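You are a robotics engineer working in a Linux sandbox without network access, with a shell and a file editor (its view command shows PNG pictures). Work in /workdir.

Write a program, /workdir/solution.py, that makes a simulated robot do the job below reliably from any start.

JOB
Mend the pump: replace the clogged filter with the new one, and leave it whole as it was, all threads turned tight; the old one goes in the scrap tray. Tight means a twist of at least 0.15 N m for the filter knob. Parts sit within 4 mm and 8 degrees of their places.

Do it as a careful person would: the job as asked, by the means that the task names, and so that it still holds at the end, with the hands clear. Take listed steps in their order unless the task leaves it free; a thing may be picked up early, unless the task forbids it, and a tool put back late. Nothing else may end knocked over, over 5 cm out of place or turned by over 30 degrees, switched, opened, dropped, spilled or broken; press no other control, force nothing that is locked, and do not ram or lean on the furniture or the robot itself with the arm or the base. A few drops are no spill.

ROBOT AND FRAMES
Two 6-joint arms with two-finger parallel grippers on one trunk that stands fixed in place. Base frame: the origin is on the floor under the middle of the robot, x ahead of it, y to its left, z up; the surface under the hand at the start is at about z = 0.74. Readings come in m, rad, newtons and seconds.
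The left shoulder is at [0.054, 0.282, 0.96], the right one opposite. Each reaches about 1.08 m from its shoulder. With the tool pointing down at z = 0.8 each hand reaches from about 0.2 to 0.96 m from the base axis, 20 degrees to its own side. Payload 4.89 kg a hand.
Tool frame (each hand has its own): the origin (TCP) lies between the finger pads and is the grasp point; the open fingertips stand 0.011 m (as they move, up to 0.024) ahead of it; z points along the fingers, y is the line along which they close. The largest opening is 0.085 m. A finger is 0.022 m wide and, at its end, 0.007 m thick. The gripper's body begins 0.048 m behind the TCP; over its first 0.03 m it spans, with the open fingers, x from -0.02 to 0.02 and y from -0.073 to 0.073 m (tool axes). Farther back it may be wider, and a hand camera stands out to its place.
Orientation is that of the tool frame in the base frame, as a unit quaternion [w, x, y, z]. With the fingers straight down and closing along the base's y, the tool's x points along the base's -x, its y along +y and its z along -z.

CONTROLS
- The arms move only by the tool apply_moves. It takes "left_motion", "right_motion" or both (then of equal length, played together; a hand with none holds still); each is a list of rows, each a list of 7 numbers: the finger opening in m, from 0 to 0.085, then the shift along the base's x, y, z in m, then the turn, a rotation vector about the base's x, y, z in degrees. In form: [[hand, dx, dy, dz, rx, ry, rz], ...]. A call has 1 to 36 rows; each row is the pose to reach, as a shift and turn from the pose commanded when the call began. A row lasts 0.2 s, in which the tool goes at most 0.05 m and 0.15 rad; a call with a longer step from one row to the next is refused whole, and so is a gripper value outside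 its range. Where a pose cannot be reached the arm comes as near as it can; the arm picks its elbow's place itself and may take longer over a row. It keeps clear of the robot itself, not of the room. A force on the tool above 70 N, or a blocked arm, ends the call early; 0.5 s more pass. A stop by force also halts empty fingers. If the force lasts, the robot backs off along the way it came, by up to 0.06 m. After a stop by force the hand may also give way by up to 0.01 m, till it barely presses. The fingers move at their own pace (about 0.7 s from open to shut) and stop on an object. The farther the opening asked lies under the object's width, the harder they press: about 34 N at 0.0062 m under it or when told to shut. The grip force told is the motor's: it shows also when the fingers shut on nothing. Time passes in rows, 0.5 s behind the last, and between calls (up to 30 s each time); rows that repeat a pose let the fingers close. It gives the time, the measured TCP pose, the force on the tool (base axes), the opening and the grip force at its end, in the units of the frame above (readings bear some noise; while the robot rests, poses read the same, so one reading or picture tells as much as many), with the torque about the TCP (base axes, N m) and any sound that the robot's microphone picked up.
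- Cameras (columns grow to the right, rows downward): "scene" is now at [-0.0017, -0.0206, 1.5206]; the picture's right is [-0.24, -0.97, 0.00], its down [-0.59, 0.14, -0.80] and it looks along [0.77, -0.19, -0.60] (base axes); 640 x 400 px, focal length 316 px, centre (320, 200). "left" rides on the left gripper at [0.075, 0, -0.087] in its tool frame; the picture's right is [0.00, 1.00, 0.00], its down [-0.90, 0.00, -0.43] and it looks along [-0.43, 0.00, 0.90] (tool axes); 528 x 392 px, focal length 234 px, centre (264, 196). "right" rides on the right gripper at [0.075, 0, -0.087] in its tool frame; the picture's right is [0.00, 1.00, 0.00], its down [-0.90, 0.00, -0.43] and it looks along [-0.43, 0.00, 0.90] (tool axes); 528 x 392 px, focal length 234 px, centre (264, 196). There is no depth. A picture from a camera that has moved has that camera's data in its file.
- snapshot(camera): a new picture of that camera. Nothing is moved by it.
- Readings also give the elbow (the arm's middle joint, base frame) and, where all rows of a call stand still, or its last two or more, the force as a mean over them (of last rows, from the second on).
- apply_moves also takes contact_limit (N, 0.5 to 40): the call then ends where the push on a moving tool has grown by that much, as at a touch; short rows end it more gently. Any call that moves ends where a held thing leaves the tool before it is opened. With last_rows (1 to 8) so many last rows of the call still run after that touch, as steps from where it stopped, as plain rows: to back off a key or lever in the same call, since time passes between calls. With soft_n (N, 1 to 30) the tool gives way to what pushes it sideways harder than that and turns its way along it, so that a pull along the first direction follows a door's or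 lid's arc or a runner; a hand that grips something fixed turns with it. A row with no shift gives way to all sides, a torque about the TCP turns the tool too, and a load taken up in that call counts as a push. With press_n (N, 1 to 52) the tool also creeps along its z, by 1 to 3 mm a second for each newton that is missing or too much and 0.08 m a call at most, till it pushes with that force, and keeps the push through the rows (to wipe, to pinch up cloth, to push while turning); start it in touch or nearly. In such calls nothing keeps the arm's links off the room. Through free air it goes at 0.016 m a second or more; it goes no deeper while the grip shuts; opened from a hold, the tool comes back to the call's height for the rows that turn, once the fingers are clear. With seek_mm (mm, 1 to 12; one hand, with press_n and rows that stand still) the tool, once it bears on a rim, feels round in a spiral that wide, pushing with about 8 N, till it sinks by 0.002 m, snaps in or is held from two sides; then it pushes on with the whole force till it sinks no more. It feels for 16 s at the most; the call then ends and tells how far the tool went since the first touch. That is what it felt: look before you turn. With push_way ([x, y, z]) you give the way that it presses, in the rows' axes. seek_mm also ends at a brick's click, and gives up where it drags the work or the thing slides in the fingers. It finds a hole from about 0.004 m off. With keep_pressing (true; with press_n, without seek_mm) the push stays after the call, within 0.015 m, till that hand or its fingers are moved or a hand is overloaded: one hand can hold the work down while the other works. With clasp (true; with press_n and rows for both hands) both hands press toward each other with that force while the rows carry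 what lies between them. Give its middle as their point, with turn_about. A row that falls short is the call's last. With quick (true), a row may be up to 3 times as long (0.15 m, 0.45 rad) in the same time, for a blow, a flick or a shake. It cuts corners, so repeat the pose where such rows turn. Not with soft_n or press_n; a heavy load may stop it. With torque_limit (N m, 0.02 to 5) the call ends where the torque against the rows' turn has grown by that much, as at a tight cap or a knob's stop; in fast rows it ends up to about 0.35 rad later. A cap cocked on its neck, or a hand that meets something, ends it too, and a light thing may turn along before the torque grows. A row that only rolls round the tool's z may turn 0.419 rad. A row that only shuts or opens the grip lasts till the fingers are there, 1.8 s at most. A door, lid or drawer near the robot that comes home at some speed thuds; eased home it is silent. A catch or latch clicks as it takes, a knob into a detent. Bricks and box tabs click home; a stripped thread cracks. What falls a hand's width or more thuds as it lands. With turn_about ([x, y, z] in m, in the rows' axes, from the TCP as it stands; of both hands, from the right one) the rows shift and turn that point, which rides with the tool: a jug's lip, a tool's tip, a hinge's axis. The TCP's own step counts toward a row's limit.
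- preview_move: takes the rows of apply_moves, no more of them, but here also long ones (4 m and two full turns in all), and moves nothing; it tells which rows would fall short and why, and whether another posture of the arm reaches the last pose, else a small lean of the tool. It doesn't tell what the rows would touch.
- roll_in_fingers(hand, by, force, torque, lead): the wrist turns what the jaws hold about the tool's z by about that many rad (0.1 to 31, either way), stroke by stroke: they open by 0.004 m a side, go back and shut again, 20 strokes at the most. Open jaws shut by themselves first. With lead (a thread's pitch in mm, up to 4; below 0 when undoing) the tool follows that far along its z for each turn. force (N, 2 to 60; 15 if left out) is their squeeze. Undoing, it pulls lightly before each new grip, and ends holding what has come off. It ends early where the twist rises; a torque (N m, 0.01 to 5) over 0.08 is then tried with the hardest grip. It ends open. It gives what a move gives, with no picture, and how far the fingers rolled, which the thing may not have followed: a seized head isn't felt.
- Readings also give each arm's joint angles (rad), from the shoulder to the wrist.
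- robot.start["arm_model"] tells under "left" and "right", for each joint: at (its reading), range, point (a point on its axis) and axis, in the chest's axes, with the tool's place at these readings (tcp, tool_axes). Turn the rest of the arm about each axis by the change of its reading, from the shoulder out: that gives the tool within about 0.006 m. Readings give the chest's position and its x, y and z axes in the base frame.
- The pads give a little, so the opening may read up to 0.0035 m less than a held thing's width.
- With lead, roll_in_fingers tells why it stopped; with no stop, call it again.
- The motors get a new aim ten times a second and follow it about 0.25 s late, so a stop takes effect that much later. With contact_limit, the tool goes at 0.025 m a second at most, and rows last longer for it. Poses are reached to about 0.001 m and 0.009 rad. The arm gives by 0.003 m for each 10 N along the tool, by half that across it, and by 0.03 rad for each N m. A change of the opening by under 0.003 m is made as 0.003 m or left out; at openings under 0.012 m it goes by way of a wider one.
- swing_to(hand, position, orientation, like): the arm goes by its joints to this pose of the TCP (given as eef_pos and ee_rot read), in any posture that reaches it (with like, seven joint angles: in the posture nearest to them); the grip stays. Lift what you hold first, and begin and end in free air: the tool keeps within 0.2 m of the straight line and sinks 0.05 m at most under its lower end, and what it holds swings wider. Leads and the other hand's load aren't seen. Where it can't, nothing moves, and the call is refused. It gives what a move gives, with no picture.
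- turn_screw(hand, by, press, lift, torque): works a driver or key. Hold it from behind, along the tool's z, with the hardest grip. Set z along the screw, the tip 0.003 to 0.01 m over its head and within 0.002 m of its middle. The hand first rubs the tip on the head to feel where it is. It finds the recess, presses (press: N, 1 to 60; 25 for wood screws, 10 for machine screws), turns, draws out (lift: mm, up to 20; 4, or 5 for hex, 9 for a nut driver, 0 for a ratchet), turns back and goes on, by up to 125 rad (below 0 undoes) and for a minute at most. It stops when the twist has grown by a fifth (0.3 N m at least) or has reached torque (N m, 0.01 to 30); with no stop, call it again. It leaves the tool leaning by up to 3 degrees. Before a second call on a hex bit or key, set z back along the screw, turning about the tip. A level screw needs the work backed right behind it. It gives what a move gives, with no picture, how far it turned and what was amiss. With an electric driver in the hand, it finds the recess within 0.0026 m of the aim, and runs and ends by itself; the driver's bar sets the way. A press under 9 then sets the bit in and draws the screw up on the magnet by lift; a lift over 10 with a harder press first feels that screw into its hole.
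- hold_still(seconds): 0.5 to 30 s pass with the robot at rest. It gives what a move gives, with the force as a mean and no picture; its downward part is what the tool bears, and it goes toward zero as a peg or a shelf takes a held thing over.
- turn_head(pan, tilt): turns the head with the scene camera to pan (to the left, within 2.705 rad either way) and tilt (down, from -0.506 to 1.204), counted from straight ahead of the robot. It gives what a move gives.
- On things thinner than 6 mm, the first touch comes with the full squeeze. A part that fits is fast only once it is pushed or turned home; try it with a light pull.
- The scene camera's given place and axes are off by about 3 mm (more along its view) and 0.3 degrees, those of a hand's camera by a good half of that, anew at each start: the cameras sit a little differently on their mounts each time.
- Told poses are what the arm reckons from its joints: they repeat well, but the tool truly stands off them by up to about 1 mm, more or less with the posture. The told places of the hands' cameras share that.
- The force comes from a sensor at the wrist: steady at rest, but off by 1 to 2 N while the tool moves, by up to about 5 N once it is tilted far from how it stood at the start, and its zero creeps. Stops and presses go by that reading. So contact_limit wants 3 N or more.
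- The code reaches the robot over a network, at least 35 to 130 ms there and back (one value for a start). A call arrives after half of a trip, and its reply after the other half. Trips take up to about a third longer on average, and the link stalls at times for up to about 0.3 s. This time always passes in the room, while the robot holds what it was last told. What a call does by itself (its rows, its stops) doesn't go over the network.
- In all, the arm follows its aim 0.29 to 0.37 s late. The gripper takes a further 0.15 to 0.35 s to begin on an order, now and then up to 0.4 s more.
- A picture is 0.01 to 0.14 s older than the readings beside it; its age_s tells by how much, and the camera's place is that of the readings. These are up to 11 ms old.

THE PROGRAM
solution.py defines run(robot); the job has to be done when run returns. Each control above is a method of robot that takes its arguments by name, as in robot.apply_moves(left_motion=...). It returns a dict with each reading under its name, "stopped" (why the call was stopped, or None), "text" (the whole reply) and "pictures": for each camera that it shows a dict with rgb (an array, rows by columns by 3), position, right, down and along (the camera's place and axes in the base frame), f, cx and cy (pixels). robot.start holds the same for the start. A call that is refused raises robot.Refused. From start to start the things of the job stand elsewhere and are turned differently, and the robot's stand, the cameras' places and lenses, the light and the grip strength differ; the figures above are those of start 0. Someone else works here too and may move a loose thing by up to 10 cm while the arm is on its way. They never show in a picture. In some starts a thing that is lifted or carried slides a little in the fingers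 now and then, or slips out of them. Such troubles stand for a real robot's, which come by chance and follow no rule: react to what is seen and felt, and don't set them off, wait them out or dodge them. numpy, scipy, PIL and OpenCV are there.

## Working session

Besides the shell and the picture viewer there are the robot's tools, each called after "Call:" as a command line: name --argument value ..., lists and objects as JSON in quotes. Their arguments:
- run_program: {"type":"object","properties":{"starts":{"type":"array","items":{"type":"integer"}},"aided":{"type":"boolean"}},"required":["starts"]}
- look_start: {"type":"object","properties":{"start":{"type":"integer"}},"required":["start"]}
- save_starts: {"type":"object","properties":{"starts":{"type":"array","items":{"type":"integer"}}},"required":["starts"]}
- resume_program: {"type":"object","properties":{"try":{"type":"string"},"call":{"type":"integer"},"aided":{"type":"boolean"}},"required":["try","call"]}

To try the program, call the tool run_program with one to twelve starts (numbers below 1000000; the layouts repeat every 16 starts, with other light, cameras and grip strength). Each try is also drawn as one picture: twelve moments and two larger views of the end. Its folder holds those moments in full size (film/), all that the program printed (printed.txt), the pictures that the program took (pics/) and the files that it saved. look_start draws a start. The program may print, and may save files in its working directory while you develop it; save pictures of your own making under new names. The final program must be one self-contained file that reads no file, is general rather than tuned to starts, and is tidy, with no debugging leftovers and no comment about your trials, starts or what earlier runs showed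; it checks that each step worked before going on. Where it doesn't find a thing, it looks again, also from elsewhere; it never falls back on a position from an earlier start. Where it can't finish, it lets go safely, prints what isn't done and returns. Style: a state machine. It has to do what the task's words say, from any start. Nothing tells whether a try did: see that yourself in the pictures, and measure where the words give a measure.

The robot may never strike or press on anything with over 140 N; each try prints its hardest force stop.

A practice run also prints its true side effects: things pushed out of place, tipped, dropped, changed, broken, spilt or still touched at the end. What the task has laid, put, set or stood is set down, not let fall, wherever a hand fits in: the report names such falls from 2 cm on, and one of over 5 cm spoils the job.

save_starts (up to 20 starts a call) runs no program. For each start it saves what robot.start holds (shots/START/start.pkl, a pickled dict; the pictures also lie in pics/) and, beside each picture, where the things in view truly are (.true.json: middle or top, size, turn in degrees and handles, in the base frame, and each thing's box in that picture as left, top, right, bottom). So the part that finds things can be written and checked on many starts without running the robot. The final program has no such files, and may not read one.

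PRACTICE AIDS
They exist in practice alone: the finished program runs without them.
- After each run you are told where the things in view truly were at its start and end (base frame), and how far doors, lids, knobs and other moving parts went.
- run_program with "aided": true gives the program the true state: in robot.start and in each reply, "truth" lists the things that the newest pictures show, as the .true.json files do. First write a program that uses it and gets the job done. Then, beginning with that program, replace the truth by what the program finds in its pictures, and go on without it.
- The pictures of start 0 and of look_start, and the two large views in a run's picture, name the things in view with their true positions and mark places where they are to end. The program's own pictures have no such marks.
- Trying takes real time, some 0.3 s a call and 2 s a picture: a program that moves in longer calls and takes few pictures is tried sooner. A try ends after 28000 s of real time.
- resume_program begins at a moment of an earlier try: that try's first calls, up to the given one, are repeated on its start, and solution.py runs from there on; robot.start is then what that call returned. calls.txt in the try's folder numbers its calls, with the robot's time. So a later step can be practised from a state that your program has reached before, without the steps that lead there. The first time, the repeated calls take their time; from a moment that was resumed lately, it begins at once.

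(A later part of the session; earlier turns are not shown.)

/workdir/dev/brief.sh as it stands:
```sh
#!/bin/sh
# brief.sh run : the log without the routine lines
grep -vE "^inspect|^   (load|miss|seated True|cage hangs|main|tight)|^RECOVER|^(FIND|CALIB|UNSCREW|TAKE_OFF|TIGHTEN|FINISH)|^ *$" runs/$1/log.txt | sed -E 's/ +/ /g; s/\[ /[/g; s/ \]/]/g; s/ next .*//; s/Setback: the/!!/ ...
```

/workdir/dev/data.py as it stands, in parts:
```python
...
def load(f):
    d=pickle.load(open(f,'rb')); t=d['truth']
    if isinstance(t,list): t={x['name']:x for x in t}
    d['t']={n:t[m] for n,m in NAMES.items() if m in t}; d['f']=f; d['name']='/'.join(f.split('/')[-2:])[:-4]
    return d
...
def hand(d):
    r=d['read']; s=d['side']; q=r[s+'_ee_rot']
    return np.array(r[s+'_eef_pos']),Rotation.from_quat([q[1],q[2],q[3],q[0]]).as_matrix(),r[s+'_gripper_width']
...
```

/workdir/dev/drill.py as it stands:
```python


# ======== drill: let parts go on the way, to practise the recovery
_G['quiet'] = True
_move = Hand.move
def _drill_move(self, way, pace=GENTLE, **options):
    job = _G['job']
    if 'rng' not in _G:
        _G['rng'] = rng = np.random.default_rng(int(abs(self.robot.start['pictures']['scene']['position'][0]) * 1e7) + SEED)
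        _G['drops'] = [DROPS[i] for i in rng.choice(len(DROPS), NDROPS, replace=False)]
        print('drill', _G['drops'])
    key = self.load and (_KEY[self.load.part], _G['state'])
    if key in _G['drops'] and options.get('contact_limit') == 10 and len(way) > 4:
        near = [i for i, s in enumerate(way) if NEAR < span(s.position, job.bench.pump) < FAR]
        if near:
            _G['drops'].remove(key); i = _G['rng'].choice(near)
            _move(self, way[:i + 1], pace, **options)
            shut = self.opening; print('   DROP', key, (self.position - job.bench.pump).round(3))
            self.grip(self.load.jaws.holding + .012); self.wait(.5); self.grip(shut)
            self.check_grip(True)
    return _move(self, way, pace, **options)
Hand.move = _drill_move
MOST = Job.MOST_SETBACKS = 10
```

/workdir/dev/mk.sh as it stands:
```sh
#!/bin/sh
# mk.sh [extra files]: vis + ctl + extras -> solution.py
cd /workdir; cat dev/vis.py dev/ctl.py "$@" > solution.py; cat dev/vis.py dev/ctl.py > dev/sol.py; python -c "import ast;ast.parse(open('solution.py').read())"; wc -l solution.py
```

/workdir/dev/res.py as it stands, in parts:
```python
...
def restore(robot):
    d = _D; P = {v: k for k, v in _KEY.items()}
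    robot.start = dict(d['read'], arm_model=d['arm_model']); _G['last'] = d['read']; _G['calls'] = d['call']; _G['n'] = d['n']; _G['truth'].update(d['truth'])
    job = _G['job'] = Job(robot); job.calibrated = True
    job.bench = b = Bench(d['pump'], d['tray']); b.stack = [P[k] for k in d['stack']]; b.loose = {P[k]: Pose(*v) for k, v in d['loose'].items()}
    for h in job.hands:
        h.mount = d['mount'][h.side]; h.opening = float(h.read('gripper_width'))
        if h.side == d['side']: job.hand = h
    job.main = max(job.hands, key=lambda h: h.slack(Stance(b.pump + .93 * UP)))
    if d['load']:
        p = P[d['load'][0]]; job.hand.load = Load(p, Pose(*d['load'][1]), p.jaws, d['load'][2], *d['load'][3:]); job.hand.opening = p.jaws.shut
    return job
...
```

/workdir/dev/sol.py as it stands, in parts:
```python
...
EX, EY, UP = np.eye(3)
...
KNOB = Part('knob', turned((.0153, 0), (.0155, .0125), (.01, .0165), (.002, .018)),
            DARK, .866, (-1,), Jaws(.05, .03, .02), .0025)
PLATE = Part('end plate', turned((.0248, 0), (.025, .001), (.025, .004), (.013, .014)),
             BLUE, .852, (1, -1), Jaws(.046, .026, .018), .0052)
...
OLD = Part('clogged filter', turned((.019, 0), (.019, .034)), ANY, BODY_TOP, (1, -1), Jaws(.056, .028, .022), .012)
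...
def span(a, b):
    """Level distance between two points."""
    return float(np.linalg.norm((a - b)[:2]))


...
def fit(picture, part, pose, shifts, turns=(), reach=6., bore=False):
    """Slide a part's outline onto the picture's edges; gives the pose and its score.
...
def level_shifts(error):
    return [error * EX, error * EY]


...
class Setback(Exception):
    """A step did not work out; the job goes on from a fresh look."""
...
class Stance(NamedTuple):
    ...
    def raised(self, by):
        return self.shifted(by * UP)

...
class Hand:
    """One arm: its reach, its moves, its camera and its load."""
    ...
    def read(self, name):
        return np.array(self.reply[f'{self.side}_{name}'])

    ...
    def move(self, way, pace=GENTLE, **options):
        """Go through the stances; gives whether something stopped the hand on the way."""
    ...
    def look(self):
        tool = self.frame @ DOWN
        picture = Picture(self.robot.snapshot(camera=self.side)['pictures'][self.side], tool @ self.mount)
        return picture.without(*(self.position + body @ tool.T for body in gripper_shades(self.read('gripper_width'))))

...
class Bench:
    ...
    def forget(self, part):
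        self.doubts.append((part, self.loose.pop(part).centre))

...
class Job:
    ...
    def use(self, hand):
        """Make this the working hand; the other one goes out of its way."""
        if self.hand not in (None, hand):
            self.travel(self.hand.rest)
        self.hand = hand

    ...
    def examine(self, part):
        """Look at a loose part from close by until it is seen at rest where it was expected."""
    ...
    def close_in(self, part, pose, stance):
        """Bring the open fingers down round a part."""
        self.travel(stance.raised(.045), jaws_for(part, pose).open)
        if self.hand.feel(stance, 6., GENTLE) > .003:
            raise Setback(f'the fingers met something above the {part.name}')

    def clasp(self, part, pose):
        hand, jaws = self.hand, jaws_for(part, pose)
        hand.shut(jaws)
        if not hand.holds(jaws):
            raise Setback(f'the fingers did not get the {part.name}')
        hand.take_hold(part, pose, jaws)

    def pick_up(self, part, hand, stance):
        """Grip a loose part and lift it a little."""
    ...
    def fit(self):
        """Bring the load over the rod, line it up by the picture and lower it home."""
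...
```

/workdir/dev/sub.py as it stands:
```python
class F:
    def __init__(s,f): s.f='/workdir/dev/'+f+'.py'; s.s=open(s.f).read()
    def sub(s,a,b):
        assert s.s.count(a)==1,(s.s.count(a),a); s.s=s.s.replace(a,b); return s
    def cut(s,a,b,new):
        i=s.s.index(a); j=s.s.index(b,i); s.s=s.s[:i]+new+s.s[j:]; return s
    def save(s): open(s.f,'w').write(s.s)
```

Call:
run_program --starts '[35,37]' --aided true

```text
start 35: the program ran to its end; ended at 945 s after 365 calls; force stops 0; side effects: pump knob on the floor; picture: runs/025_start35/film.png
truly, at the start (base frame, m): new filter middle [0.896, 0.093, 0.771], turned 16.0 degrees; filter cage middle [0.831, -0.03, 0.833], turned -90.0 degrees; filter end plate middle [0.831, -0.03, 0.859], turned -90.0 degrees; filter knob middle [0.831, -0.03, 0.875], turned -90.0 degrees; clogged filter middle [0.831, -0.03, 0.831], turned -90.0 degrees; pump scrap top [0.851, -0.215, 0.758], turned -90.0 degrees; bath water pump middle [0.845, -0.03, 0.812], turned -90.0 degrees
truly, at the end (base frame, m): new filter middle [0.831, -0.03, 0.831], turned 21.0 degrees; filter cage middle [0.832, -0.03, 0.833], turned -89.0 degrees; filter end plate middle [0.832, -0.029, 0.859], turned -73.0 degrees; filter knob middle [0.139, 0.526, 0.009], turned 142.0 degrees; clogged filter middle [0.854, -0.216, 0.775], turned -89.0 degrees; pump scrap top [0.851, -0.215, 0.758], turned -90.0 degrees
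11 setbacks 3 drops; Giving up: too many setbacks. Not done: fitting the knob, ti

start 37: the program ran to its end; ended at 862 s after 310 calls; force stops 0; side effects: none; picture: runs/025_start37/film.png
truly, at the start (base frame, m): new filter middle [0.805, -0.094, 0.771], turned 103.0 degrees; filter cage middle [0.731, -0.03, 0.833], turned -90.0 degrees; filter end plate middle [0.731, -0.03, 0.859], turned -90.0 degrees; filter knob middle [0.731, -0.03, 0.875], turned -90.0 degrees; clogged filter middle [0.731, -0.03, 0.831], turned -90.0 degrees; pump scrap top [0.751, -0.215, 0.758], turned -90.0 degrees; scrap tray middle [0.751, -0.215, 0.765], turned -90.0 degrees; small yellow t-shirt middle [0.849, -0.451, 0.772], its own corners (two of the hem, then the upper outer ends) [[0.77, -0.456, 0.741], [0.842, -0.447, 0.741], [0.898, -0.549, 0.741], [0.794, -0.374, 0.741]], the middle of its top edge [0.933, -0.473, 0.745], 20% lying open; bath water pump middle [0.745, -0.03, 0.812], turned -90.0 degrees
truly, at the end (base frame, m): new filter middle [0.731, -0.031, 0.831], turned -162.0 degrees; filter cage middle [0.731, -0.03, 0.833], turned 160.0 degrees; filter end plate middle [0.731, -0.03, 0.859], turned -96.0 degrees; filter knob middle [0.731, -0.03, 0.875], turned -55.0 degrees; clogged filter middle [0.753, -0.216, 0.775], turned -89.0 degrees; pump scrap top [0.751, -0.215, 0.758], turned -90.0 degrees
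4 setbacks 3 drops; The pump is mended and the clogged filter is in the scrap tr
```

```bash
cd /workdir && dev/brief.sh 025_start35 | sed -n '/DROP/,$p' | grep -v "^ sight p[0-9]* [a-z]* \(-\|0\.[0-3]\)" | cut -c1-100 | head -70; echo ==; dev/brief.sh 025_start37 | grep -v "^ sight" | cut -c1-90 | tr '\n' ';'
```

```text
 DROP ('plate', 'fit') [-0.06 0.035 0.89]
!! end plate slipped out of the fingers
SEARCH end plate
 sight p50 plate 0.47 [0.779 0.008 0.761] [0. 0. -1.] err [5.1 -0.2 -14.] tilt 38
 hidden p50 [0.77 0.01 0.761] err [-3.9 1.8 -14.] tilt 38
 sight p51 plate 0.59 [0.783 0.009 0.761] [0. 0. 1.] err [9.3 0.9 -14.] tilt 38
RESCUE end plate
 hold plate right yaw -15 tilt 12 0.0483 36.5 [3.6902 0. -24.303] err [-3.9 1.8 -14.] tilt 38
PARK end plate
FETCH 
 sight p60 plate 1.09 [0.693 0.061 0.747] [0. 0. 1.] err [-0.5 0.9 0.] tilt 0
 sight p61 plate 1.07 [0.693 0.061 0.747] [0. 0. 1.] err [-0.2 0.8 0.] tilt 0
 hold plate right yaw 0 tilt 0 0.0248 36.1 [0.2847 0.1912 -21.3006] err [-0.5 0.1 0.] tilt 0
FIT end plate
FETCH 
 sight p67 knob 0.94 [0.682 -0.03 0.749] [0. 0. 1.] err [0.1 0.8 0.] tilt 0
 hold knob right yaw 0 tilt 0 0.0301 31.7 [0.2592 0.2267 -16.6007] err [0.3 0.2 0.] tilt 0
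FIT knob
 DROP ('knob', 'fit') [-0.046 -0. 0.907]
!! knob slipped out of the fingers
SEARCH knob
 sight p72 knob 0.41 [0.889 -0.251 0.767] [0. 0. -1.] err [131.4 -223.4 4.] tilt 180
 hidden p72 [0.76 -0.029 0.763] err [2.2 -0.9 0.] tilt 180
RESCUE knob
 hold knob right yaw 0 tilt 12 0.0297 37.2 [-0.825 0. -19.0545] err [1.2 0.1 -0.] tilt 180
PARK knob
FETCH 
 sight p77 knob 0.85 [0.679 -0.029 0.749] [0. 0. -1.] err [-0.2 0.4 0.] tilt 180
STAND_UP knob
 hold knob right yaw -120 tilt 35 0.0297 31.6 [-4.4831 0.1658 -19.2843] err [0.9 1.6 -0.] tilt 180
FETCH 
 sight p81 knob 1.01 [0.678 -0.029 0.756] [0.51 0.86 0.] err [0.2 0.2 0.5] tilt 90
STAND_UP knob
 hold knob right yaw -120 tilt 35 0.0301 33.7 [1.9114 0.2724 -16.856] err [1.1 2.7 0.5] tilt 90
FETCH 
 sight p85 knob 0.90 [0.678 -0.028 0.749] [0. 0. 1.] err [0.3 0.7 0.] tilt 0
 hold knob right yaw 0 tilt 0 0.0297 30.8 [-0.3583 0.3596 -17.2982] err [0.3 0.7 0.] tilt 0
FIT knob
 DROP ('knob', 'fit') [-0.033 -0.001 0.908]
!! knob slipped out of the fingers
SEARCH knob
 sight p90 knob 0.41 [0.808 -0.254 0.774] [-0.71 -0.7 0.] err [669.4 -779.8 764.5] tilt 0
 sight p91 knob 0.41 [0.898 -0.208 0.767] [0. 0. 1.] err [758.7 -734.2 758.] tilt 0
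 sight p92 knob 0.41 [0.897 0.243 0.756] [-0.08 1. 0.] err [758. -282.5 746.5] tilt 0
 sight p93 knob 0.57 [0.781 0.548 0.756] [0.83 -0.56 0.] err [642.3 21.6 746.5] tilt 0
FETCH 
!! hand did not get where it was sent
FETCH 
!! hand did not get where it was sent
FETCH 
!! hand did not get where it was sent
FETCH 
!! hand did not get where it was sent
FETCH 
!! hand did not get where it was sent
FETCH 
!! hand did not get where it was sent
FETCH 
!! hand did not get where it was sent
FETCH 
!! hand did not get where it was sent
Giving up: too many setbacks. Not done: fitting the knob, tightening the knob.
END t945 cpu 26
==
drill [('plate', 'fit'), ('plate', 'park'), ('knob', 'fit')];SEARCH new filter; hold knob right yaw 169 tilt 0 0.0301 38.6 [-0.0544 -0.298 -18.096] err [-0.4 0.3 0.6] ti;PARK knob;!! knob slipped out of the fingers;SEARCH knob; hidden p14 [0.651 -0.029 0.763] err [-2. 0.6 0.] tilt 0;RESCUE knob; hold knob right yaw 0 tilt 12 0.0301 39.2 [-0.6131 -0. -18.7785] err [-2. -0.1 0.] tilt 0;PARK knob; hold plate right yaw 0 tilt 0 0.026 37.9 [-0.0864 0.0404 -21.1996] err [-0.9 -0. 0.] tilt;PARK end plate; DROP ('plate', 'park') [-0.03 0.018 0.946];!! end plate slipped out of the fingers;SEARCH cage; hidden p23 [0.612 -0.003 0.759] err [3.1 1.8 -5.] tilt 90;SEARCH end plate; hidden p25 [0.61 -0.002 0.747] err [56.2 -93.4 0.] tilt 180; hold old right yaw 0 tilt 0 0.0276 23.9 [0.3918 0.3532 -18.9025] err [-0.4 0.8 -0.] tilt ;SCRAP clogged filter;FETCH ; hold new right yaw -90 tilt 0 0.0325 2.4 [-0.5371 -0.0628 -18.3993] err [0. 0.9 0.] tilt ;FIT new filter;FETCH ;STAND_UP cage; hold cage right yaw -68 tilt 0 0.0465 21.3 [0.0889 -0.1887 -15.7987] err [0.1 -0.5 -1.5] ;FETCH ;STAND_UP cage; hold cage left yaw -181 tilt 35 0.0456 18.9 [-0.2131 1.0808 -11.4478] err [3.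 -1.3 0.5] t;FETCH ; hold cage right yaw 0 tilt 0 0.0456 18.4 [-0.2586 0.0534 -18.0991] err [-0.1 0.3 0.] tilt;FIT cage;FETCH ;STAND_UP end plate; hold plate right yaw 0 tilt 0 0.0496 30.2 [-0.3491 0.5005 -18.6988] err [-0.8 0.2 -0.] ti;FETCH ;STAND_UP end plate; hold plate right yaw -30 tilt -62 0.0493 29.7 [9.4775 0.4194 -15.2855] err [-0.7 0.3 -0.];FETCH ; hold plate right yaw 0 tilt 0 0.026 38.0 [-0.3965 -0.176 -21.4986] err [-0.2 0.3 -0.] til;FIT end plate; DROP ('plate', 'fit') [-0.044 -0.03 0.91];!! end plate slipped out of the fingers;SEARCH end plate;FETCH ; hold plate right yaw 0 tilt 0 0.026 38.2 [-0.4291 0.0934 -21.8985] err [-0.4 0.7 -0.] til;FIT end plate;FETCH ; hold knob right yaw 0 tilt 0 0.0301 32.8 [0.439 -0.1571 -16.5019] err [0.3 -0.1 0.] tilt ;FIT knob; DROP ('knob', 'fit') [-0.058 0.006 0.908];!! knob slipped out of the fingers;SEARCH knob; hidden p80 [0.669 -0.023 0.763] err [-2.8 0.9 0.] tilt 0;RESCUE knob; hold knob right yaw 0 tilt 24 0.0301 39.1 [4.8136 0.5297 -23.9011] err [-0.5 0.7 0.] tilt;PARK knob;FETCH ; hold knob right yaw 0 tilt 0 0.0301 33.5 [-0.0837 0.5103 -16.8995] err [0.6 1.1 -0.] tilt;FIT knob;The pump is mended and the clogged filter is in the scrap tray.;END t862 cpu 21;
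```

```bash
cd /workdir && ls runs/025_start35/09*.pkl | tr '\n' ' '; grep -n "p93\|p94\|p95" runs/025_start35/log.txt | head -8 | cut -c1-150; cat > dev/x3.py <<'E'
_play = Hand.play
def _p(self, steps, **o):
    r = _play(self, steps, **o)
    print('PLAY', self.side, len(steps), 'to', steps[-1].position, '%.0f %.0f' % steps[-1][1:], '->', self.position, 'aim %.0f %.0f' % self.aim[1:], self.read('joint angles').round(2), str(r)[:200], [l for l in self.reply['text'].split('\n') if 'short' in l or 'reach' in l])
    return r
Hand.play = _p
def go(job):
    try: job.examine(KNOB)
    except Setback as e: print(e)
    job.robot.snapshot(camera='left'); job.robot.snapshot(camera='scene')
E
python dev/res.py runs/025_start35/094_inspect.pkl dev/x3.py
```

```text
runs/025_start35/090_search.pkl runs/025_start35/091_search.pkl runs/025_start35/092_search.pkl runs/025_start35/093_search.pkl runs/025_start35/094_search.pkl runs/025_start35/095_search.pkl runs/025_start35/096_inspect.pkl runs/025_start35/097_inspect.pkl runs/025_start35/098_inspect.pkl runs/025_start35/099_inspect.pkl 132:   sight p93 knob 0.57 [0.781 0.548 0.756] [ 0.83 -0.56  0.  ] err [642.3  21.6 746.5] tilt 0 next 0.39
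133:   sight p94 knob 0.35 [ 0.893 -0.219  0.774] [-0.04 -1.    0.  ] err [ 754.2 -745.   764.5] tilt 0 next 0.35
134:   sight p95 knob 0.38 [ 0.926 -0.224  0.749] [0. 0. 1.] err [ 786.9 -749.8  740. ] tilt 0 next 0.37Traceback (most recent call last):
  File "/workdir/dev/res.py", line 3, in <module>
    f,exp=sys.argv[1:3]; d=pickle.load(open(f,'rb')); d.pop('pic')
                                       ~~~~^^^^^^^^
FileNotFoundError: [Errno 2] No such file or directory: 'runs/025_start35/094_inspect.pkl'
```

```bash
cd /workdir && python dev/res.py runs/025_start35/096_inspect.pkl dev/x3.py; python - <<'E'
import pickle,numpy as np
from PIL import Image
d=pickle.load(open('runs/025_start35/093_search.pkl','rb')); Image.fromarray(d['pic']['rgb']).save('/tmp/a.png'); print(d['side'],d['pic']['position'])
E
```

```text
1488 solution.py
resume call 305
left [0.4954 0.3212 1.1168]
```

View /tmp/a.png

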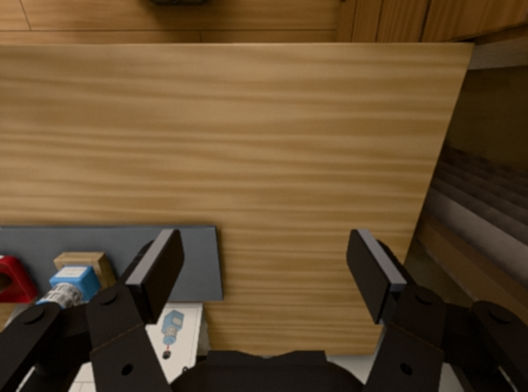

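Call:
resume_program --try "025_start35" --call 305 --aided true

```text
start 35: the program ran to its end; ended at 752 s after 1 calls; force stops 0; side effects: pump knob on the floor; picture: runs/026_start35/film.png
truly, at the start (base frame, m): new filter middle [0.896, 0.093, 0.771], turned 16.0 degrees; filter cage middle [0.831, -0.03, 0.833], turned -90.0 degrees; filter end plate middle [0.831, -0.03, 0.859], turned -90.0 degrees; filter knob middle [0.831, -0.03, 0.875], turned -90.0 degrees; clogged filter middle [0.831, -0.03, 0.831], turned -90.0 degrees; pump scrap top [0.851, -0.215, 0.758], turned -90.0 degrees; bath water pump middle [0.845, -0.03, 0.812], turned -90.0 degrees
truly, at the end (base frame, m): new filter middle [0.831, -0.03, 0.831], turned 21.0 degrees; filter cage middle [0.832, -0.03, 0.833], turned -89.0 degrees; filter end plate middle [0.832, -0.029, 0.859], turned -73.0 degrees; clogged filter middle [0.854, -0.216, 0.775], turned -89.0 degrees; pump scrap top [0.851, -0.215, 0.758], turned -90.0 degrees; bath water pump middle [0.845, -0.03, 0.812], turned -90.0 degrees; slate service board middle [0.831, -0.03, 0.759], turned -90.0 degrees; pump leaflet middle [1.041, -0.03, 0.873], turned -90.0 degrees; scrap tray middle [0.851, -0.215, 0.765], turned -90.0 degrees
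0 setbacks 0 drops;
```

```bash
cd /workdir && cut -c1-420 runs/026_start35/log.txt
```

```text
Traceback (most recent call last):
  File "solution.py", line 1459, in run
    try: main(Spy(robot))
         ~~~~^^^^^^^^^^^^
  File "solution.py", line 1478, in main
    def main(robot): go(restore(robot))
                     ~~^^^^^^^^^^^^^^^^
  File "solution.py", line 1486, in go
    try: job.examine(KNOB)
         ~~~~~~~~~~~^^^^^^
  File "solution.py", line 975, in examine
    self.use(hand)
    ~~~~~~~~^^^^^^
  File "solution.py", line 880, in use
    self.travel(self.hand.rest)
    ~~~~~~~~~~~^^^^^^^^^^^^^^^^
  File "solution.py", line 902, in travel
    blocked = hand.move(way[:-1:2] + [way[-1], goal], BRISK)
  File "solution.py", line 579, in move
    stopped, steps = self.play(steps[:36], **options), steps[36:]
                     ~~~~~~~~~^^^^^^^^^^^^^^^^^^^^^^^
  File "solution.py", line 1481, in _p
    r = _play(self, steps, **o)
  File "solution.py", line 567, in play
    stopped = self.call('apply_moves', **{f'{self.side}_motion': np.array(rows).tolist()}, **options)
  File "solution.py", line 561, in call
    self.reply = getattr(self.robot, control)(**arguments)
                 ~~~~~~~~~~~~~~~~~~~~~~~~~~~~^^^^^^^^^^^^^
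  File "solution.py", line 1406, in call
    r = f(**kw); s._note(r); _G['calls'] += 1
Refused: 0.0851 is not a number from 0 to 0.085

END t0 cpu 0
```

```bash
cd /workdir && sed -i "s/h.opening = float(h.read('gripper_width'))/h.opening = min(WIDE, float(h.read('gripper_width')))/" dev/res.py && python dev/res.py runs/025_start35/096_inspect.pkl dev/x3.py
```

```text
1488 solution.py
resume call 305
```

Call:
resume_program --try "025_start35" --call 305 --aided true

```text
start 35: the program ran to its end; ended at 763 s after 4 calls; force stops 0; side effects: pump knob on the floor; picture: runs/027_start35/film.png
truly, at the start (base frame, m): new filter middle [0.896, 0.093, 0.771], turned 16.0 degrees; filter cage middle [0.831, -0.03, 0.833], turned -90.0 degrees; filter end plate middle [0.831, -0.03, 0.859], turned -90.0 degrees; filter knob middle [0.831, -0.03, 0.875], turned -90.0 degrees; clogged filter middle [0.831, -0.03, 0.831], turned -90.0 degrees; pump scrap top [0.851, -0.215, 0.758], turned -90.0 degrees; bath water pump middle [0.845, -0.03, 0.812], turned -90.0 degrees
truly, at the end (base frame, m): filter cage middle [0.832, -0.03, 0.833], turned -89.0 degrees; filter end plate middle [0.832, -0.029, 0.859], turned -73.0 degrees; filter knob middle [0.139, 0.526, 0.009], turned 142.0 degrees; clogged filter middle [0.854, -0.216, 0.775], turned -89.0 degrees; pump scrap top [0.851, -0.215, 0.758], turned -90.0 degrees
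0 setbacks 0 drops; the hand did not get where it was sent
```

```bash
cd /workdir && cut -c1-420 runs/027_start35/log.txt
```

```text
PLAY right 22 to [ 0.48 -0.42  1.08] 0 0 -> [ 0.4799 -0.4201  1.0799] aim 0 0 [-0.32 -0.21  0.    1.92  1.7   1.57 -0.33] None []
   #307 t762 apply  the arm was blocked (forearm on something outsid [0.7565, 0.5378, 0.8363] [0.8, 1.0, -0.9]
PLAY left 18 to [0.7813 0.5476 0.8157] -34 0 -> [0.7565 0.5378 0.8363] aim -33 -0 [-0.36  0.68  0.    1.46  2.13  1.57 -0.93] stopped in row 17 (left hand): the arm was blocked (forearm on something outside); the commanded pose is now the measured one []
the hand did not get where it was sent
END t762 cpu 0
```

```bash
cd /workdir/dev && python - <<'E'
from sub import F
f=F('ctl')
f.sub("return -.4 < x < (.11 if -.3 < y < .45 else 0) and .045 < max(abs(x), abs(y)) < .58",
      "return -.4 < x < (.11 if y > -.3 else 0) and -.58 < y < .47 and max(abs(x), abs(y)) > .045")
f.sub('''            self.bench.forget(part)
            raise Setback(f'the {part.name} lies''','''            raise Setback(f'the {part.name} lies''')
f.sub('''                self.bench.forget(part)
                raise Setback(f'the {part.name} is not''','''                raise Setback(f'the {part.name} is not''')
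f.cut('''        try:
            self.close_in(part, pose, stance)''','''        covered = part is PLATE''','''        self.close_in(part, pose, stance)
        found, score = fit(hand.look(), part, pose, level_shifts(.002) + [.001 * UP], reach=8.)
        if not pose.vague and (score < .35 or span(found.centre, pose.centre) > .004):
            raise Setback(f'the {part.name} has moved')
        self.clasp(part, pose)
''')
f.sub('''        bench = self.bench
        self.use(self.main)
        for offset''','''        bench, self.part = self.bench, None
        self.use(self.main)
        for offset''')
f.sub('''        if self.hand.load is None:
            self.pick_up(OLD''','''        if self.hand.load is None:
            self.part = OLD
            self.pick_up(OLD''')
f.sub('''        if hand.load:
            hand.load.slid = True
            hand.move([hand.aim.raised(.02)])
''','''        if self.part in self.bench.loose:
            self.bench.forget(self.part)
        if hand.load:
            hand.load.slid = True
            hand.move([hand.aim.raised(.02)])
''')
f.sub("        self.main = self.hand = self.bench = self.part = None\n","        self.main = self.hand = self.bench = None\n        self.part = None    # the loose part that is being sought or fetched\n")
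f.save()
E
cd ..; cat > dev/d2.py <<'E'
DROPS = [('cage', 'park'), ('cage', 'fit'), ('old', 'scrap'), ('new', 'fit'), ('plate', 'fit'), ('plate', 'park')]
NDROPS, NEAR, FAR, SEED = 3, .02, .11, 1
E
dev/mk.sh dev/log.py dev/drill.py dev/d2.py
```

```text
1485 solution.py
```

Call:
run_program --starts '[45,46,47,48,49,50]' --aided true

```text
start 45: the program ran to its end; ended at 842 s after 329 calls; force stops 0; side effects: none; picture: runs/028_start45/film.png
truly, at the start (base frame, m): new filter middle [0.838, 0.16, 0.771], turned -4.0 degrees; filter cage middle [0.781, -0.03, 0.833], turned -90.0 degrees; filter end plate middle [0.781, -0.03, 0.859], turned -90.0 degrees; filter knob middle [0.781, -0.03, 0.875], turned -90.0 degrees; clogged filter middle [0.781, -0.03, 0.831], turned -90.0 degrees; pump scrap top [0.801, -0.215, 0.758], turned -90.0 degrees; scrap tray middle [0.801, -0.215, 0.765], turned -90.0 degrees; bath water pump middle [0.795, -0.03, 0.812], turned -90.0 degrees; small yellow t-shirt middle [0.899, -0.451, 0.772], its own corners (two of the hem, then the upper outer ends) [[0.82, -0.456, 0.741], [0.892, -0.447, 0.741], [0.948, -0.549, 0.741], [0.844, -0.374, 0.741]], the middle of its top edge [0.983, -0.473, 0.745], 20% lying open; slate service board middle [0.781, -0.03, 0.759], turned -90.0 degrees
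truly, at the end (base frame, m): new filter middle [0.782, -0.03, 0.831], turned -8.0 degrees; filter cage middle [0.78, -0.029, 0.833], turned -121.0 degrees; filter end plate middle [0.78, -0.03, 0.859], turned 161.0 degrees; filter knob middle [0.781, -0.03, 0.875], turned -104.0 degrees; clogged filter middle [0.805, -0.216, 0.775], turned -89.0 degrees; pump scrap top [0.801, -0.215, 0.758], turned -90.0 degrees
5 setbacks 3 drops; The pump is mended and the clogged filter is in the scrap tr

start 46: the program ran to its end; ended at 906 s after 343 calls; force stops 0; side effects: none; picture: runs/028_start46/film.png
truly, at the start (base frame, m): new filter middle [0.874, -0.121, 0.771], turned 125.0 degrees; filter cage middle [0.831, -0.03, 0.833], turned -90.0 degrees; filter end plate middle [0.831, -0.03, 0.859], turned -90.0 degrees; filter knob middle [0.831, -0.03, 0.875], turned -90.0 degrees; clogged filter middle [0.831, -0.03, 0.831], turned -90.0 degrees; pump scrap top [0.851, -0.215, 0.758], turned -90.0 degrees; bath water pump middle [0.845, -0.03, 0.812], turned -90.0 degrees; scrap tray middle [0.851, -0.215, 0.765], turned -90.0 degrees
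truly, at the end (base frame, m): new filter middle [0.831, -0.029, 0.831], turned -129.0 degrees; filter cage middle [0.14, -0.113, 0.065], turned -36.0 degrees; filter end plate middle [0.751, 0.019, 0.761], turned -89.0 degrees; filter knob middle [0.68, -0.03, 0.749], turned -81.0 degrees; clogged filter middle [0.87, -0.24, 0.775], turned -82.0 degrees; pump scrap top [0.851, -0.215, 0.758], turned -90.0 degrees
11 setbacks 2 drops; Giving up: too many setbacks. Not done: fitting the cage, fi

start 47: the program ran to its end; ended at 819 s after 297 calls; force stops 0; side effects: none; picture: runs/028_start47/film.png
truly, at the start (base frame, m): new filter middle [0.743, 0.13, 0.771], turned 152.0 degrees; filter cage middle [0.731, 0.02, 0.833], turned -90.0 degrees; filter end plate middle [0.731, 0.02, 0.859], turned -90.0 degrees; filter knob middle [0.731, 0.02, 0.875], turned -90.0 degrees; clogged filter middle [0.731, 0.02, 0.831], turned -90.0 degrees; pump scrap top [0.751, -0.165, 0.758], turned -90.0 degrees; bath water pump middle [0.745, 0.02, 0.812], turned -90.0 degrees; scrap tray middle [0.751, -0.165, 0.765], turned -90.0 degrees; slate service board middle [0.731, 0.02, 0.759], turned -90.0 degrees
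truly, at the end (base frame, m): new filter middle [0.731, 0.019, 0.831], turned 20.0 degrees; filter cage middle [0.731, 0.02, 0.833], turned 4.0 degrees; filter end plate middle [0.731, 0.02, 0.859], turned -87.0 degrees; filter knob middle [0.731, 0.02, 0.875], turned -99.0 degrees; clogged filter middle [0.754, -0.166, 0.775], turned -88.0 degrees; pump scrap top [0.751, -0.165, 0.758], turned -90.0 degrees
3 setbacks 2 drops; The pump is mended and the clogged filter is in the scrap tr

start 48: the program ran to its end; ended at 598 s after 178 calls; force stops 0; side effects: none; picture: runs/028_start48/film.png
truly, at the start (base frame, m): new filter middle [0.799, 0.189, 0.771], turned 55.0 degrees; filter cage middle [0.781, -0.03, 0.833], turned -90.0 degrees; filter end plate middle [0.781, -0.03, 0.859], turned -90.0 degrees; filter knob middle [0.781, -0.03, 0.875], turned -90.0 degrees; clogged filter middle [0.781, -0.03, 0.831], turned -90.0 degrees; pump scrap top [0.801, -0.215, 0.758], turned -90.0 degrees; scrap tray middle [0.801, -0.215, 0.765], turned -90.0 degrees; small yellow t-shirt middle [0.899, -0.451, 0.772], its own corners (two of the hem, then the upper outer ends) [[0.82, -0.456, 0.741], [0.892, -0.447, 0.741], [0.948, -0.549, 0.741], [0.844, -0.374, 0.741]], the middle of its top edge [0.983, -0.473, 0.745], 20% lying open; bath water pump middle [0.795, -0.03, 0.812], turned -90.0 degrees
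truly, at the end (base frame, m): new filter middle [0.781, -0.03, 0.831], turned 55.0 degrees; filter cage middle [0.781, -0.031, 0.833], turned -91.0 degrees; filter end plate middle [0.781, -0.03, 0.859], turned -91.0 degrees; filter knob middle [0.781, -0.03, 0.875], turned -102.0 degrees; clogged filter middle [0.805, -0.216, 0.775], turned 2.0 degrees; pump scrap top [0.801, -0.215, 0.758], turned -90.0 degrees
1 setbacks 1 drops; The pump is mended and the clogged filter is in the scrap tr

start 49: the program ran to its end; ended at 810 s after 325 calls; force stops 0; side effects: none; picture: runs/028_start49/film.png
truly, at the start (base frame, m): new filter middle [0.816, 0.189, 0.771], turned -90.0 degrees; filter cage middle [0.781, -0.03, 0.833], turned -90.0 degrees; filter end plate middle [0.781, -0.03, 0.859], turned -90.0 degrees; filter knob middle [0.781, -0.03, 0.875], turned -90.0 degrees; clogged filter middle [0.781, -0.03, 0.831], turned -90.0 degrees; pump scrap top [0.801, -0.215, 0.758], turned -90.0 degrees; bath water pump middle [0.795, -0.03, 0.812], turned -90.0 degrees
truly, at the end (base frame, m): new filter middle [0.631, 0.15, 0.757], turned -64.0 degrees; filter cage middle [0.689, -0.083, 0.773], turned -90.0 degrees; filter end plate middle [0.63, 0.061, 0.747], turned -90.0 degrees; filter knob middle [0.631, -0.03, 0.749], turned -92.0 degrees; clogged filter middle [0.805, -0.217, 0.775], turned -90.0 degrees; pump scrap top [0.801, -0.215, 0.758], turned -90.0 degrees
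11 setbacks 1 drops; Giving up: too many setbacks. Not done: fitting the new filt

start 50: the program ran to its end; ended at 743 s after 266 calls; force stops 0; side effects: none; picture: runs/028_start50/film.png
truly, at the start (base frame, m): new filter middle [0.784, 0.14, 0.771], turned -61.0 degrees; filter cage middle [0.731, -0.03, 0.833], turned -90.0 degrees; filter end plate middle [0.731, -0.03, 0.859], turned -90.0 degrees; filter knob middle [0.731, -0.03, 0.875], turned -90.0 degrees; clogged filter middle [0.731, -0.03, 0.831], turned -90.0 degrees; pump scrap top [0.751, -0.215, 0.758], turned -90.0 degrees; scrap tray middle [0.751, -0.215, 0.765], turned -90.0 degrees
truly, at the end (base frame, m): new filter middle [0.731, -0.03, 0.831], turned 8.0 degrees; filter cage middle [0.731, -0.03, 0.833], turned -77.0 degrees; filter end plate middle [0.731, -0.03, 0.859], turned 11.0 degrees; filter knob middle [0.731, -0.03, 0.875], turned -92.0 degrees; clogged filter middle [0.755, -0.216, 0.775], turned -89.0 degrees; pump scrap top [0.751, -0.215, 0.758], turned -90.0 degrees
3 setbacks 3 drops; The pump is mended and the clogged filter is in the scrap tr
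```

```bash
cd /workdir && dev/brief.sh 028_start49 | sed -n '/DROP/,$p' | grep -v "^ sight p[0-9]* [a-z]* \(-\|0\.[0-3]\)" | cut -c1-100 | head -48; echo ==; dev/brief.sh 028_start46 | sed -n '/DROP/,$p' | grep -v "^ sight p[0-9]* [a-z]* \(-\|0\.[0-4]\)" | cut -c1-100 | head -50
```

```text
 DROP ('cage', 'park') [-0.09 -0.054 0.838]
!! cage slipped out of the fingers
SEARCH cage
 sight p23 cage 0.93 [0.688 -0.084 0.773] [0. 0. 1.] err [-0.5 -0.5 0.] tilt 0
 hidden p23 [0.69 -0.086 0.773] err [0.8 -3.4 0.] tilt 0
 hold old right yaw 0 tilt 0 0.0276 24.4 [0.23 0.5029 -19.2007] err [0.1 0.9 -0.] tilt 0
SCRAP clogged filter
FETCH 
 sight p29 new 1.08 [0.819 0.19 0.771] [0. 0. 1.] err [2.7 0.9 0.] tilt 0
 sight p30 new 1.08 [0.819 0.19 0.771] [0. 0. 1.] err [3. 1. 0.] tilt 0
 hold new left yaw 0 tilt 0 0.0324 3.8 [-0.0933 0.0774 -19.1999] err [2.8 0.5 0.] tilt 0
PARK new filter
FETCH 
!! new filter is not where it was
SEARCH new filter
 sight p37 new 0.80 [0.626 0.149 0.757] [0. 0. 1.] err [-1.4 -1.3 0.] tilt 0
 hidden p37 [0.876 0.013 0.757] err [249.2 -136.9 0.] tilt 0
FETCH 
!! new filter is not where it was
SEARCH new filter
 sight p41 new 0.63 [0.626 0.149 0.757] [0. 0. 1.] err [-1.1 -1.4 0.] tilt 0
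 hidden p41 [0.874 0.014 0.771] err [247. -136. 14.] tilt 0
 sight p42 new 0.65 [0.626 0.149 0.757] [0. 0. 1.] err [-1.3 -0.7 0.] tilt 0
FETCH 
!! new filter is not where it was
SEARCH new filter
 sight p46 new 0.50 [0.626 0.149 0.757] [0. 0. 1.] err [-1.2 -1.3 0.] tilt 0
 hidden p46 [0.877 0.013 0.757] err [250.3 -136.9 0.] tilt 0
 sight p47 new 0.49 [0.626 0.149 0.757] [0. 0. 1.] err [-1.5 -1.1 0.] tilt 0
 sight p51 new 0.47 [0.694 -0.249 0.773] [-0.02 1. 0.] err [66.9 -398.7 16.] tilt 0
RESCUE new filter
!! fingers did not get the new filter
SEARCH new filter
 sight p54 new 0.49 [0.626 0.149 0.757] [0. 0. 1.] err [-1.3 -1.2 0.] tilt 0
 hidden p54 [0.875 0.013 0.757] err [248. -136.9 0.] tilt 0
 sight p55 new 0.50 [0.626 0.149 0.757] [0. 0. 1.] err [-1.1 -1. 0.] tilt 0
RESCUE new filter
!! fingers did not get the new filter
SEARCH new filter
 sight p62 new 0.50 [0.626 0.149 0.757] [0. 0. 1.] err [-1.4 -1.1 0.] tilt 0
 hidden p62 [0.853 0.192 0.771] err [226. 42.1 14.] tilt 0
 sight p63 new 0.49 [0.626 0.149 0.757] [0. 0. 1.] err [-1.2 -1. 0.] tilt 0
RESCUE new filter
!! fingers did not get the new filter
SEARCH new filter
 sight p70 new 0.48 [0.626 0.149 0.757] [0. 0. 1.] err [-1.1 -1.1 0.] tilt 0
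 hidden p70 [0.857 0.193 0.771] err [230. 42.8 14.] tilt 0
 sight p71 new 0.48 [0.626 0.149 0.757] [0. 0. 1.] err [-1.2 -0.7 0.] tilt 0
==
 DROP ('plate', 'park') [-0.08 0.048 0.887]
!! end plate slipped out of the fingers
SEARCH end plate
 sight p18 plate 0.99 [0.75 0.02 0.761] [0. 0. 1.] err [-1.3 1.4 0.] tilt 0
 hidden p18 [0.747 0.018 0.761] err [-3.9 -0.6 0.] tilt 0
 hold cage right yaw 0 tilt 0 0.0468 20.2 [-0.7143 -0.2871 -18.3058] err [-0.5 0.6 -0.] tilt 0
PARK cage
 hold old right yaw 0 tilt 0 0.0281 21.9 [-0.0717 0.0204 -19.8006] err [-1.1 0.5 -0.] tilt 0
SCRAP clogged filter
FETCH 
 sight p28 new 0.78 [0.873 -0.12 0.771] [0. 0. 1.] err [-0.6 0.8 0.] tilt 0
 hold new right yaw -105 tilt 0 0.0324 2.7 [-0.7205 -0.4095 -18.4036] err [-0.8 1.3 -0.] tilt 0
FIT new filter
FETCH 
 sight p35 cage 1.04 [0.68 -0.119 0.759] [0. 0. 1.] err [-0.6 0.3 0.] tilt 0
 hold cage right yaw 0 tilt 0 0.0468 22.3 [0.0694 -0.1797 -18.2005] err [-0.8 0.3 -0.] tilt 0
FIT cage
 DROP ('cage', 'fit') [-0.02 -0.011 0.919]
!! cage slipped out of the fingers
SEARCH cage
 sight p40 cage 0.59 [0.831 -0.217 0.782] [-1. 0.02 0.] err [690.8 -104.4 716.5] tilt 180
 hidden p40 [0.93 0.016 0.759] err [790.1 128.8 694.] tilt 180
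RESCUE cage
!! fingers did not get the cage
SEARCH cage
 sight p48 cage 0.53 [0.831 -0.218 0.782] [1. -0. 0.] err [690.8 -104.7 716.5] tilt 180
 hidden p48 [0.745 0.017 0.773] err [604.5 129.8 708.] tilt 180
 sight p52 cage 0.52 [0.928 -0.222 0.778] [-0.01 1. 0.] err [787.6 -109.5 712.5] tilt 180
RESCUE cage
!! fingers did not get the cage
SEARCH cage
 sight p56 cage 0.51 [0.831 -0.217 0.782] [-1. 0.02 0.] err [690.9 -104.4 716.5] tilt 180
 hidden p56 [0.887 -0.091 0.773] err [747. 22.4 708.] tilt 180
 sight p60 cage 0.53 [0.927 -0.222 0.778] [0.04 1. 0.] err [787.4 -108.8 712.5] tilt 180
RESCUE cage
!! fingers did not get the cage
SEARCH cage
 sight p64 cage 0.57 [0.831 -0.217 0.782] [-1. 0. 0.] err [690.8 -104.3 716.5] tilt 180
 hidden p64 [0.931 0.016 0.759] err [791.1 128.7 694.] tilt 180
 sight p68 cage 0.52 [0.928 -0.222 0.778] [-0. 1. 0.] err [787.5 -109.4 712.5] tilt 180
RESCUE cage
!! fingers did not get the cage
SEARCH cage
 sight p72 cage 0.54 [0.831 -0.217 0.782] [-1. 0.01 0.] err [690.6 -104.1 716.5] tilt 180
 hidden p72 [0.744 0.017 0.773] err [604.4 130. 708.] tilt 180
RESCUE cage
!! fingers did not get the cage
SEARCH cage
 sight p80 cage 0.59 [0.83 -0.217 0.782] [-1. -0. 0.] err [690.5 -104.2 716.5] tilt 180
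 hidden p80 [0.888 -0.09 0.773] err [748.2 22.7 708.] tilt 180
```

```bash
cd /workdir && sed -n '/PARK.*new filter/,/SEARCH/p' runs/028_start49/log.txt | head -12 | cut -c1-170; grep -m2 -B3 "did not get the new" runs/028_start49/log.txt | cut -c1-150; ls runs/028_start49/03[3-7]*.pkl runs/028_start49/05[2-3]*.pkl; python - <<'E'
import pickle,glob,numpy as np
from PIL import Image
fs=[glob.glob('runs/028_start49/%03d_*.pkl'%n)[0] for n in (35,37,52,53)]
ims=[pickle.load(open(f,'rb'))['pic']['rgb'] for f in fs]
Image.fromarray(np.vstack([np.hstack(ims[:2]),np.hstack(ims[2:])])).save('/tmp/a.png')
E
```

```text
PARK #101 t316 p33 new filter
inspect p34 [] [ 0.78   -0.0299] err [-1.   0.1  0. ] tilt 0
FETCH #108 t339 p34 
   sight p35 new 0.26 [0.693 0.128 0.773] [0. 1. 0.] err [ 66.3 -21.5  16. ] tilt 0 next 0.12
Setback: the new filter is not where it was
RECOVER #110 t343 p35 
inspect p36 [] [ 0.7802 -0.0299] err [-0.8  0.1  0. ] tilt 0
SEARCH #115 t352 p36 new filter
PARK #289 t732 p94 new filter
inspect p95 [] [ 0.78 -0.03] err [-1. -0.  0.] tilt 0
FETCH #295 t744 p95 
   sight p96 new 0.16 [0.694 0.133 0.773] [0.03 1.   0.  ] err [ 62.6 -17.3  16. ] tilt 0 next 0.00
   sight p50 new 0.36 [ 0.701 -0.275  0.773] [1.   0.03 0.  ] err [  73.6 -424.8   16. ] tilt 0 next 0.35
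   sight p51 new 0.47 [ 0.694 -0.249  0.773] [-0.02  1.    0.  ] err [  66.9 -398.7   16. ] tilt 0 next 0.40
RESCUE #153 t423 p51 new filter
Setback: the fingers did not get the new filter
--
   sight p58 new 0.36 [ 0.701 -0.275  0.773] [1.   0.04 0.  ] err [  73.9 -425.1   16. ] tilt 0 next 0.35
   sight p59 new 0.39 [ 0.693 -0.244  0.773] [-0.04  1.    0.  ] err [  66.2 -394.2   16. ] tilt 0 next 0.37
RESCUE #177 t474 p59 new filter
Setback: the fingers did not get the new filter
runs/028_start49/033_fetch.pkl
runs/028_start49/034_inspect.pkl
runs/028_start49/035_fetch.pkl
runs/028_start49/036_inspect.pkl
runs/028_start49/037_search.pkl
runs/028_start49/052_rescue.pkl
runs/028_start49/053_inspect.pkl
```

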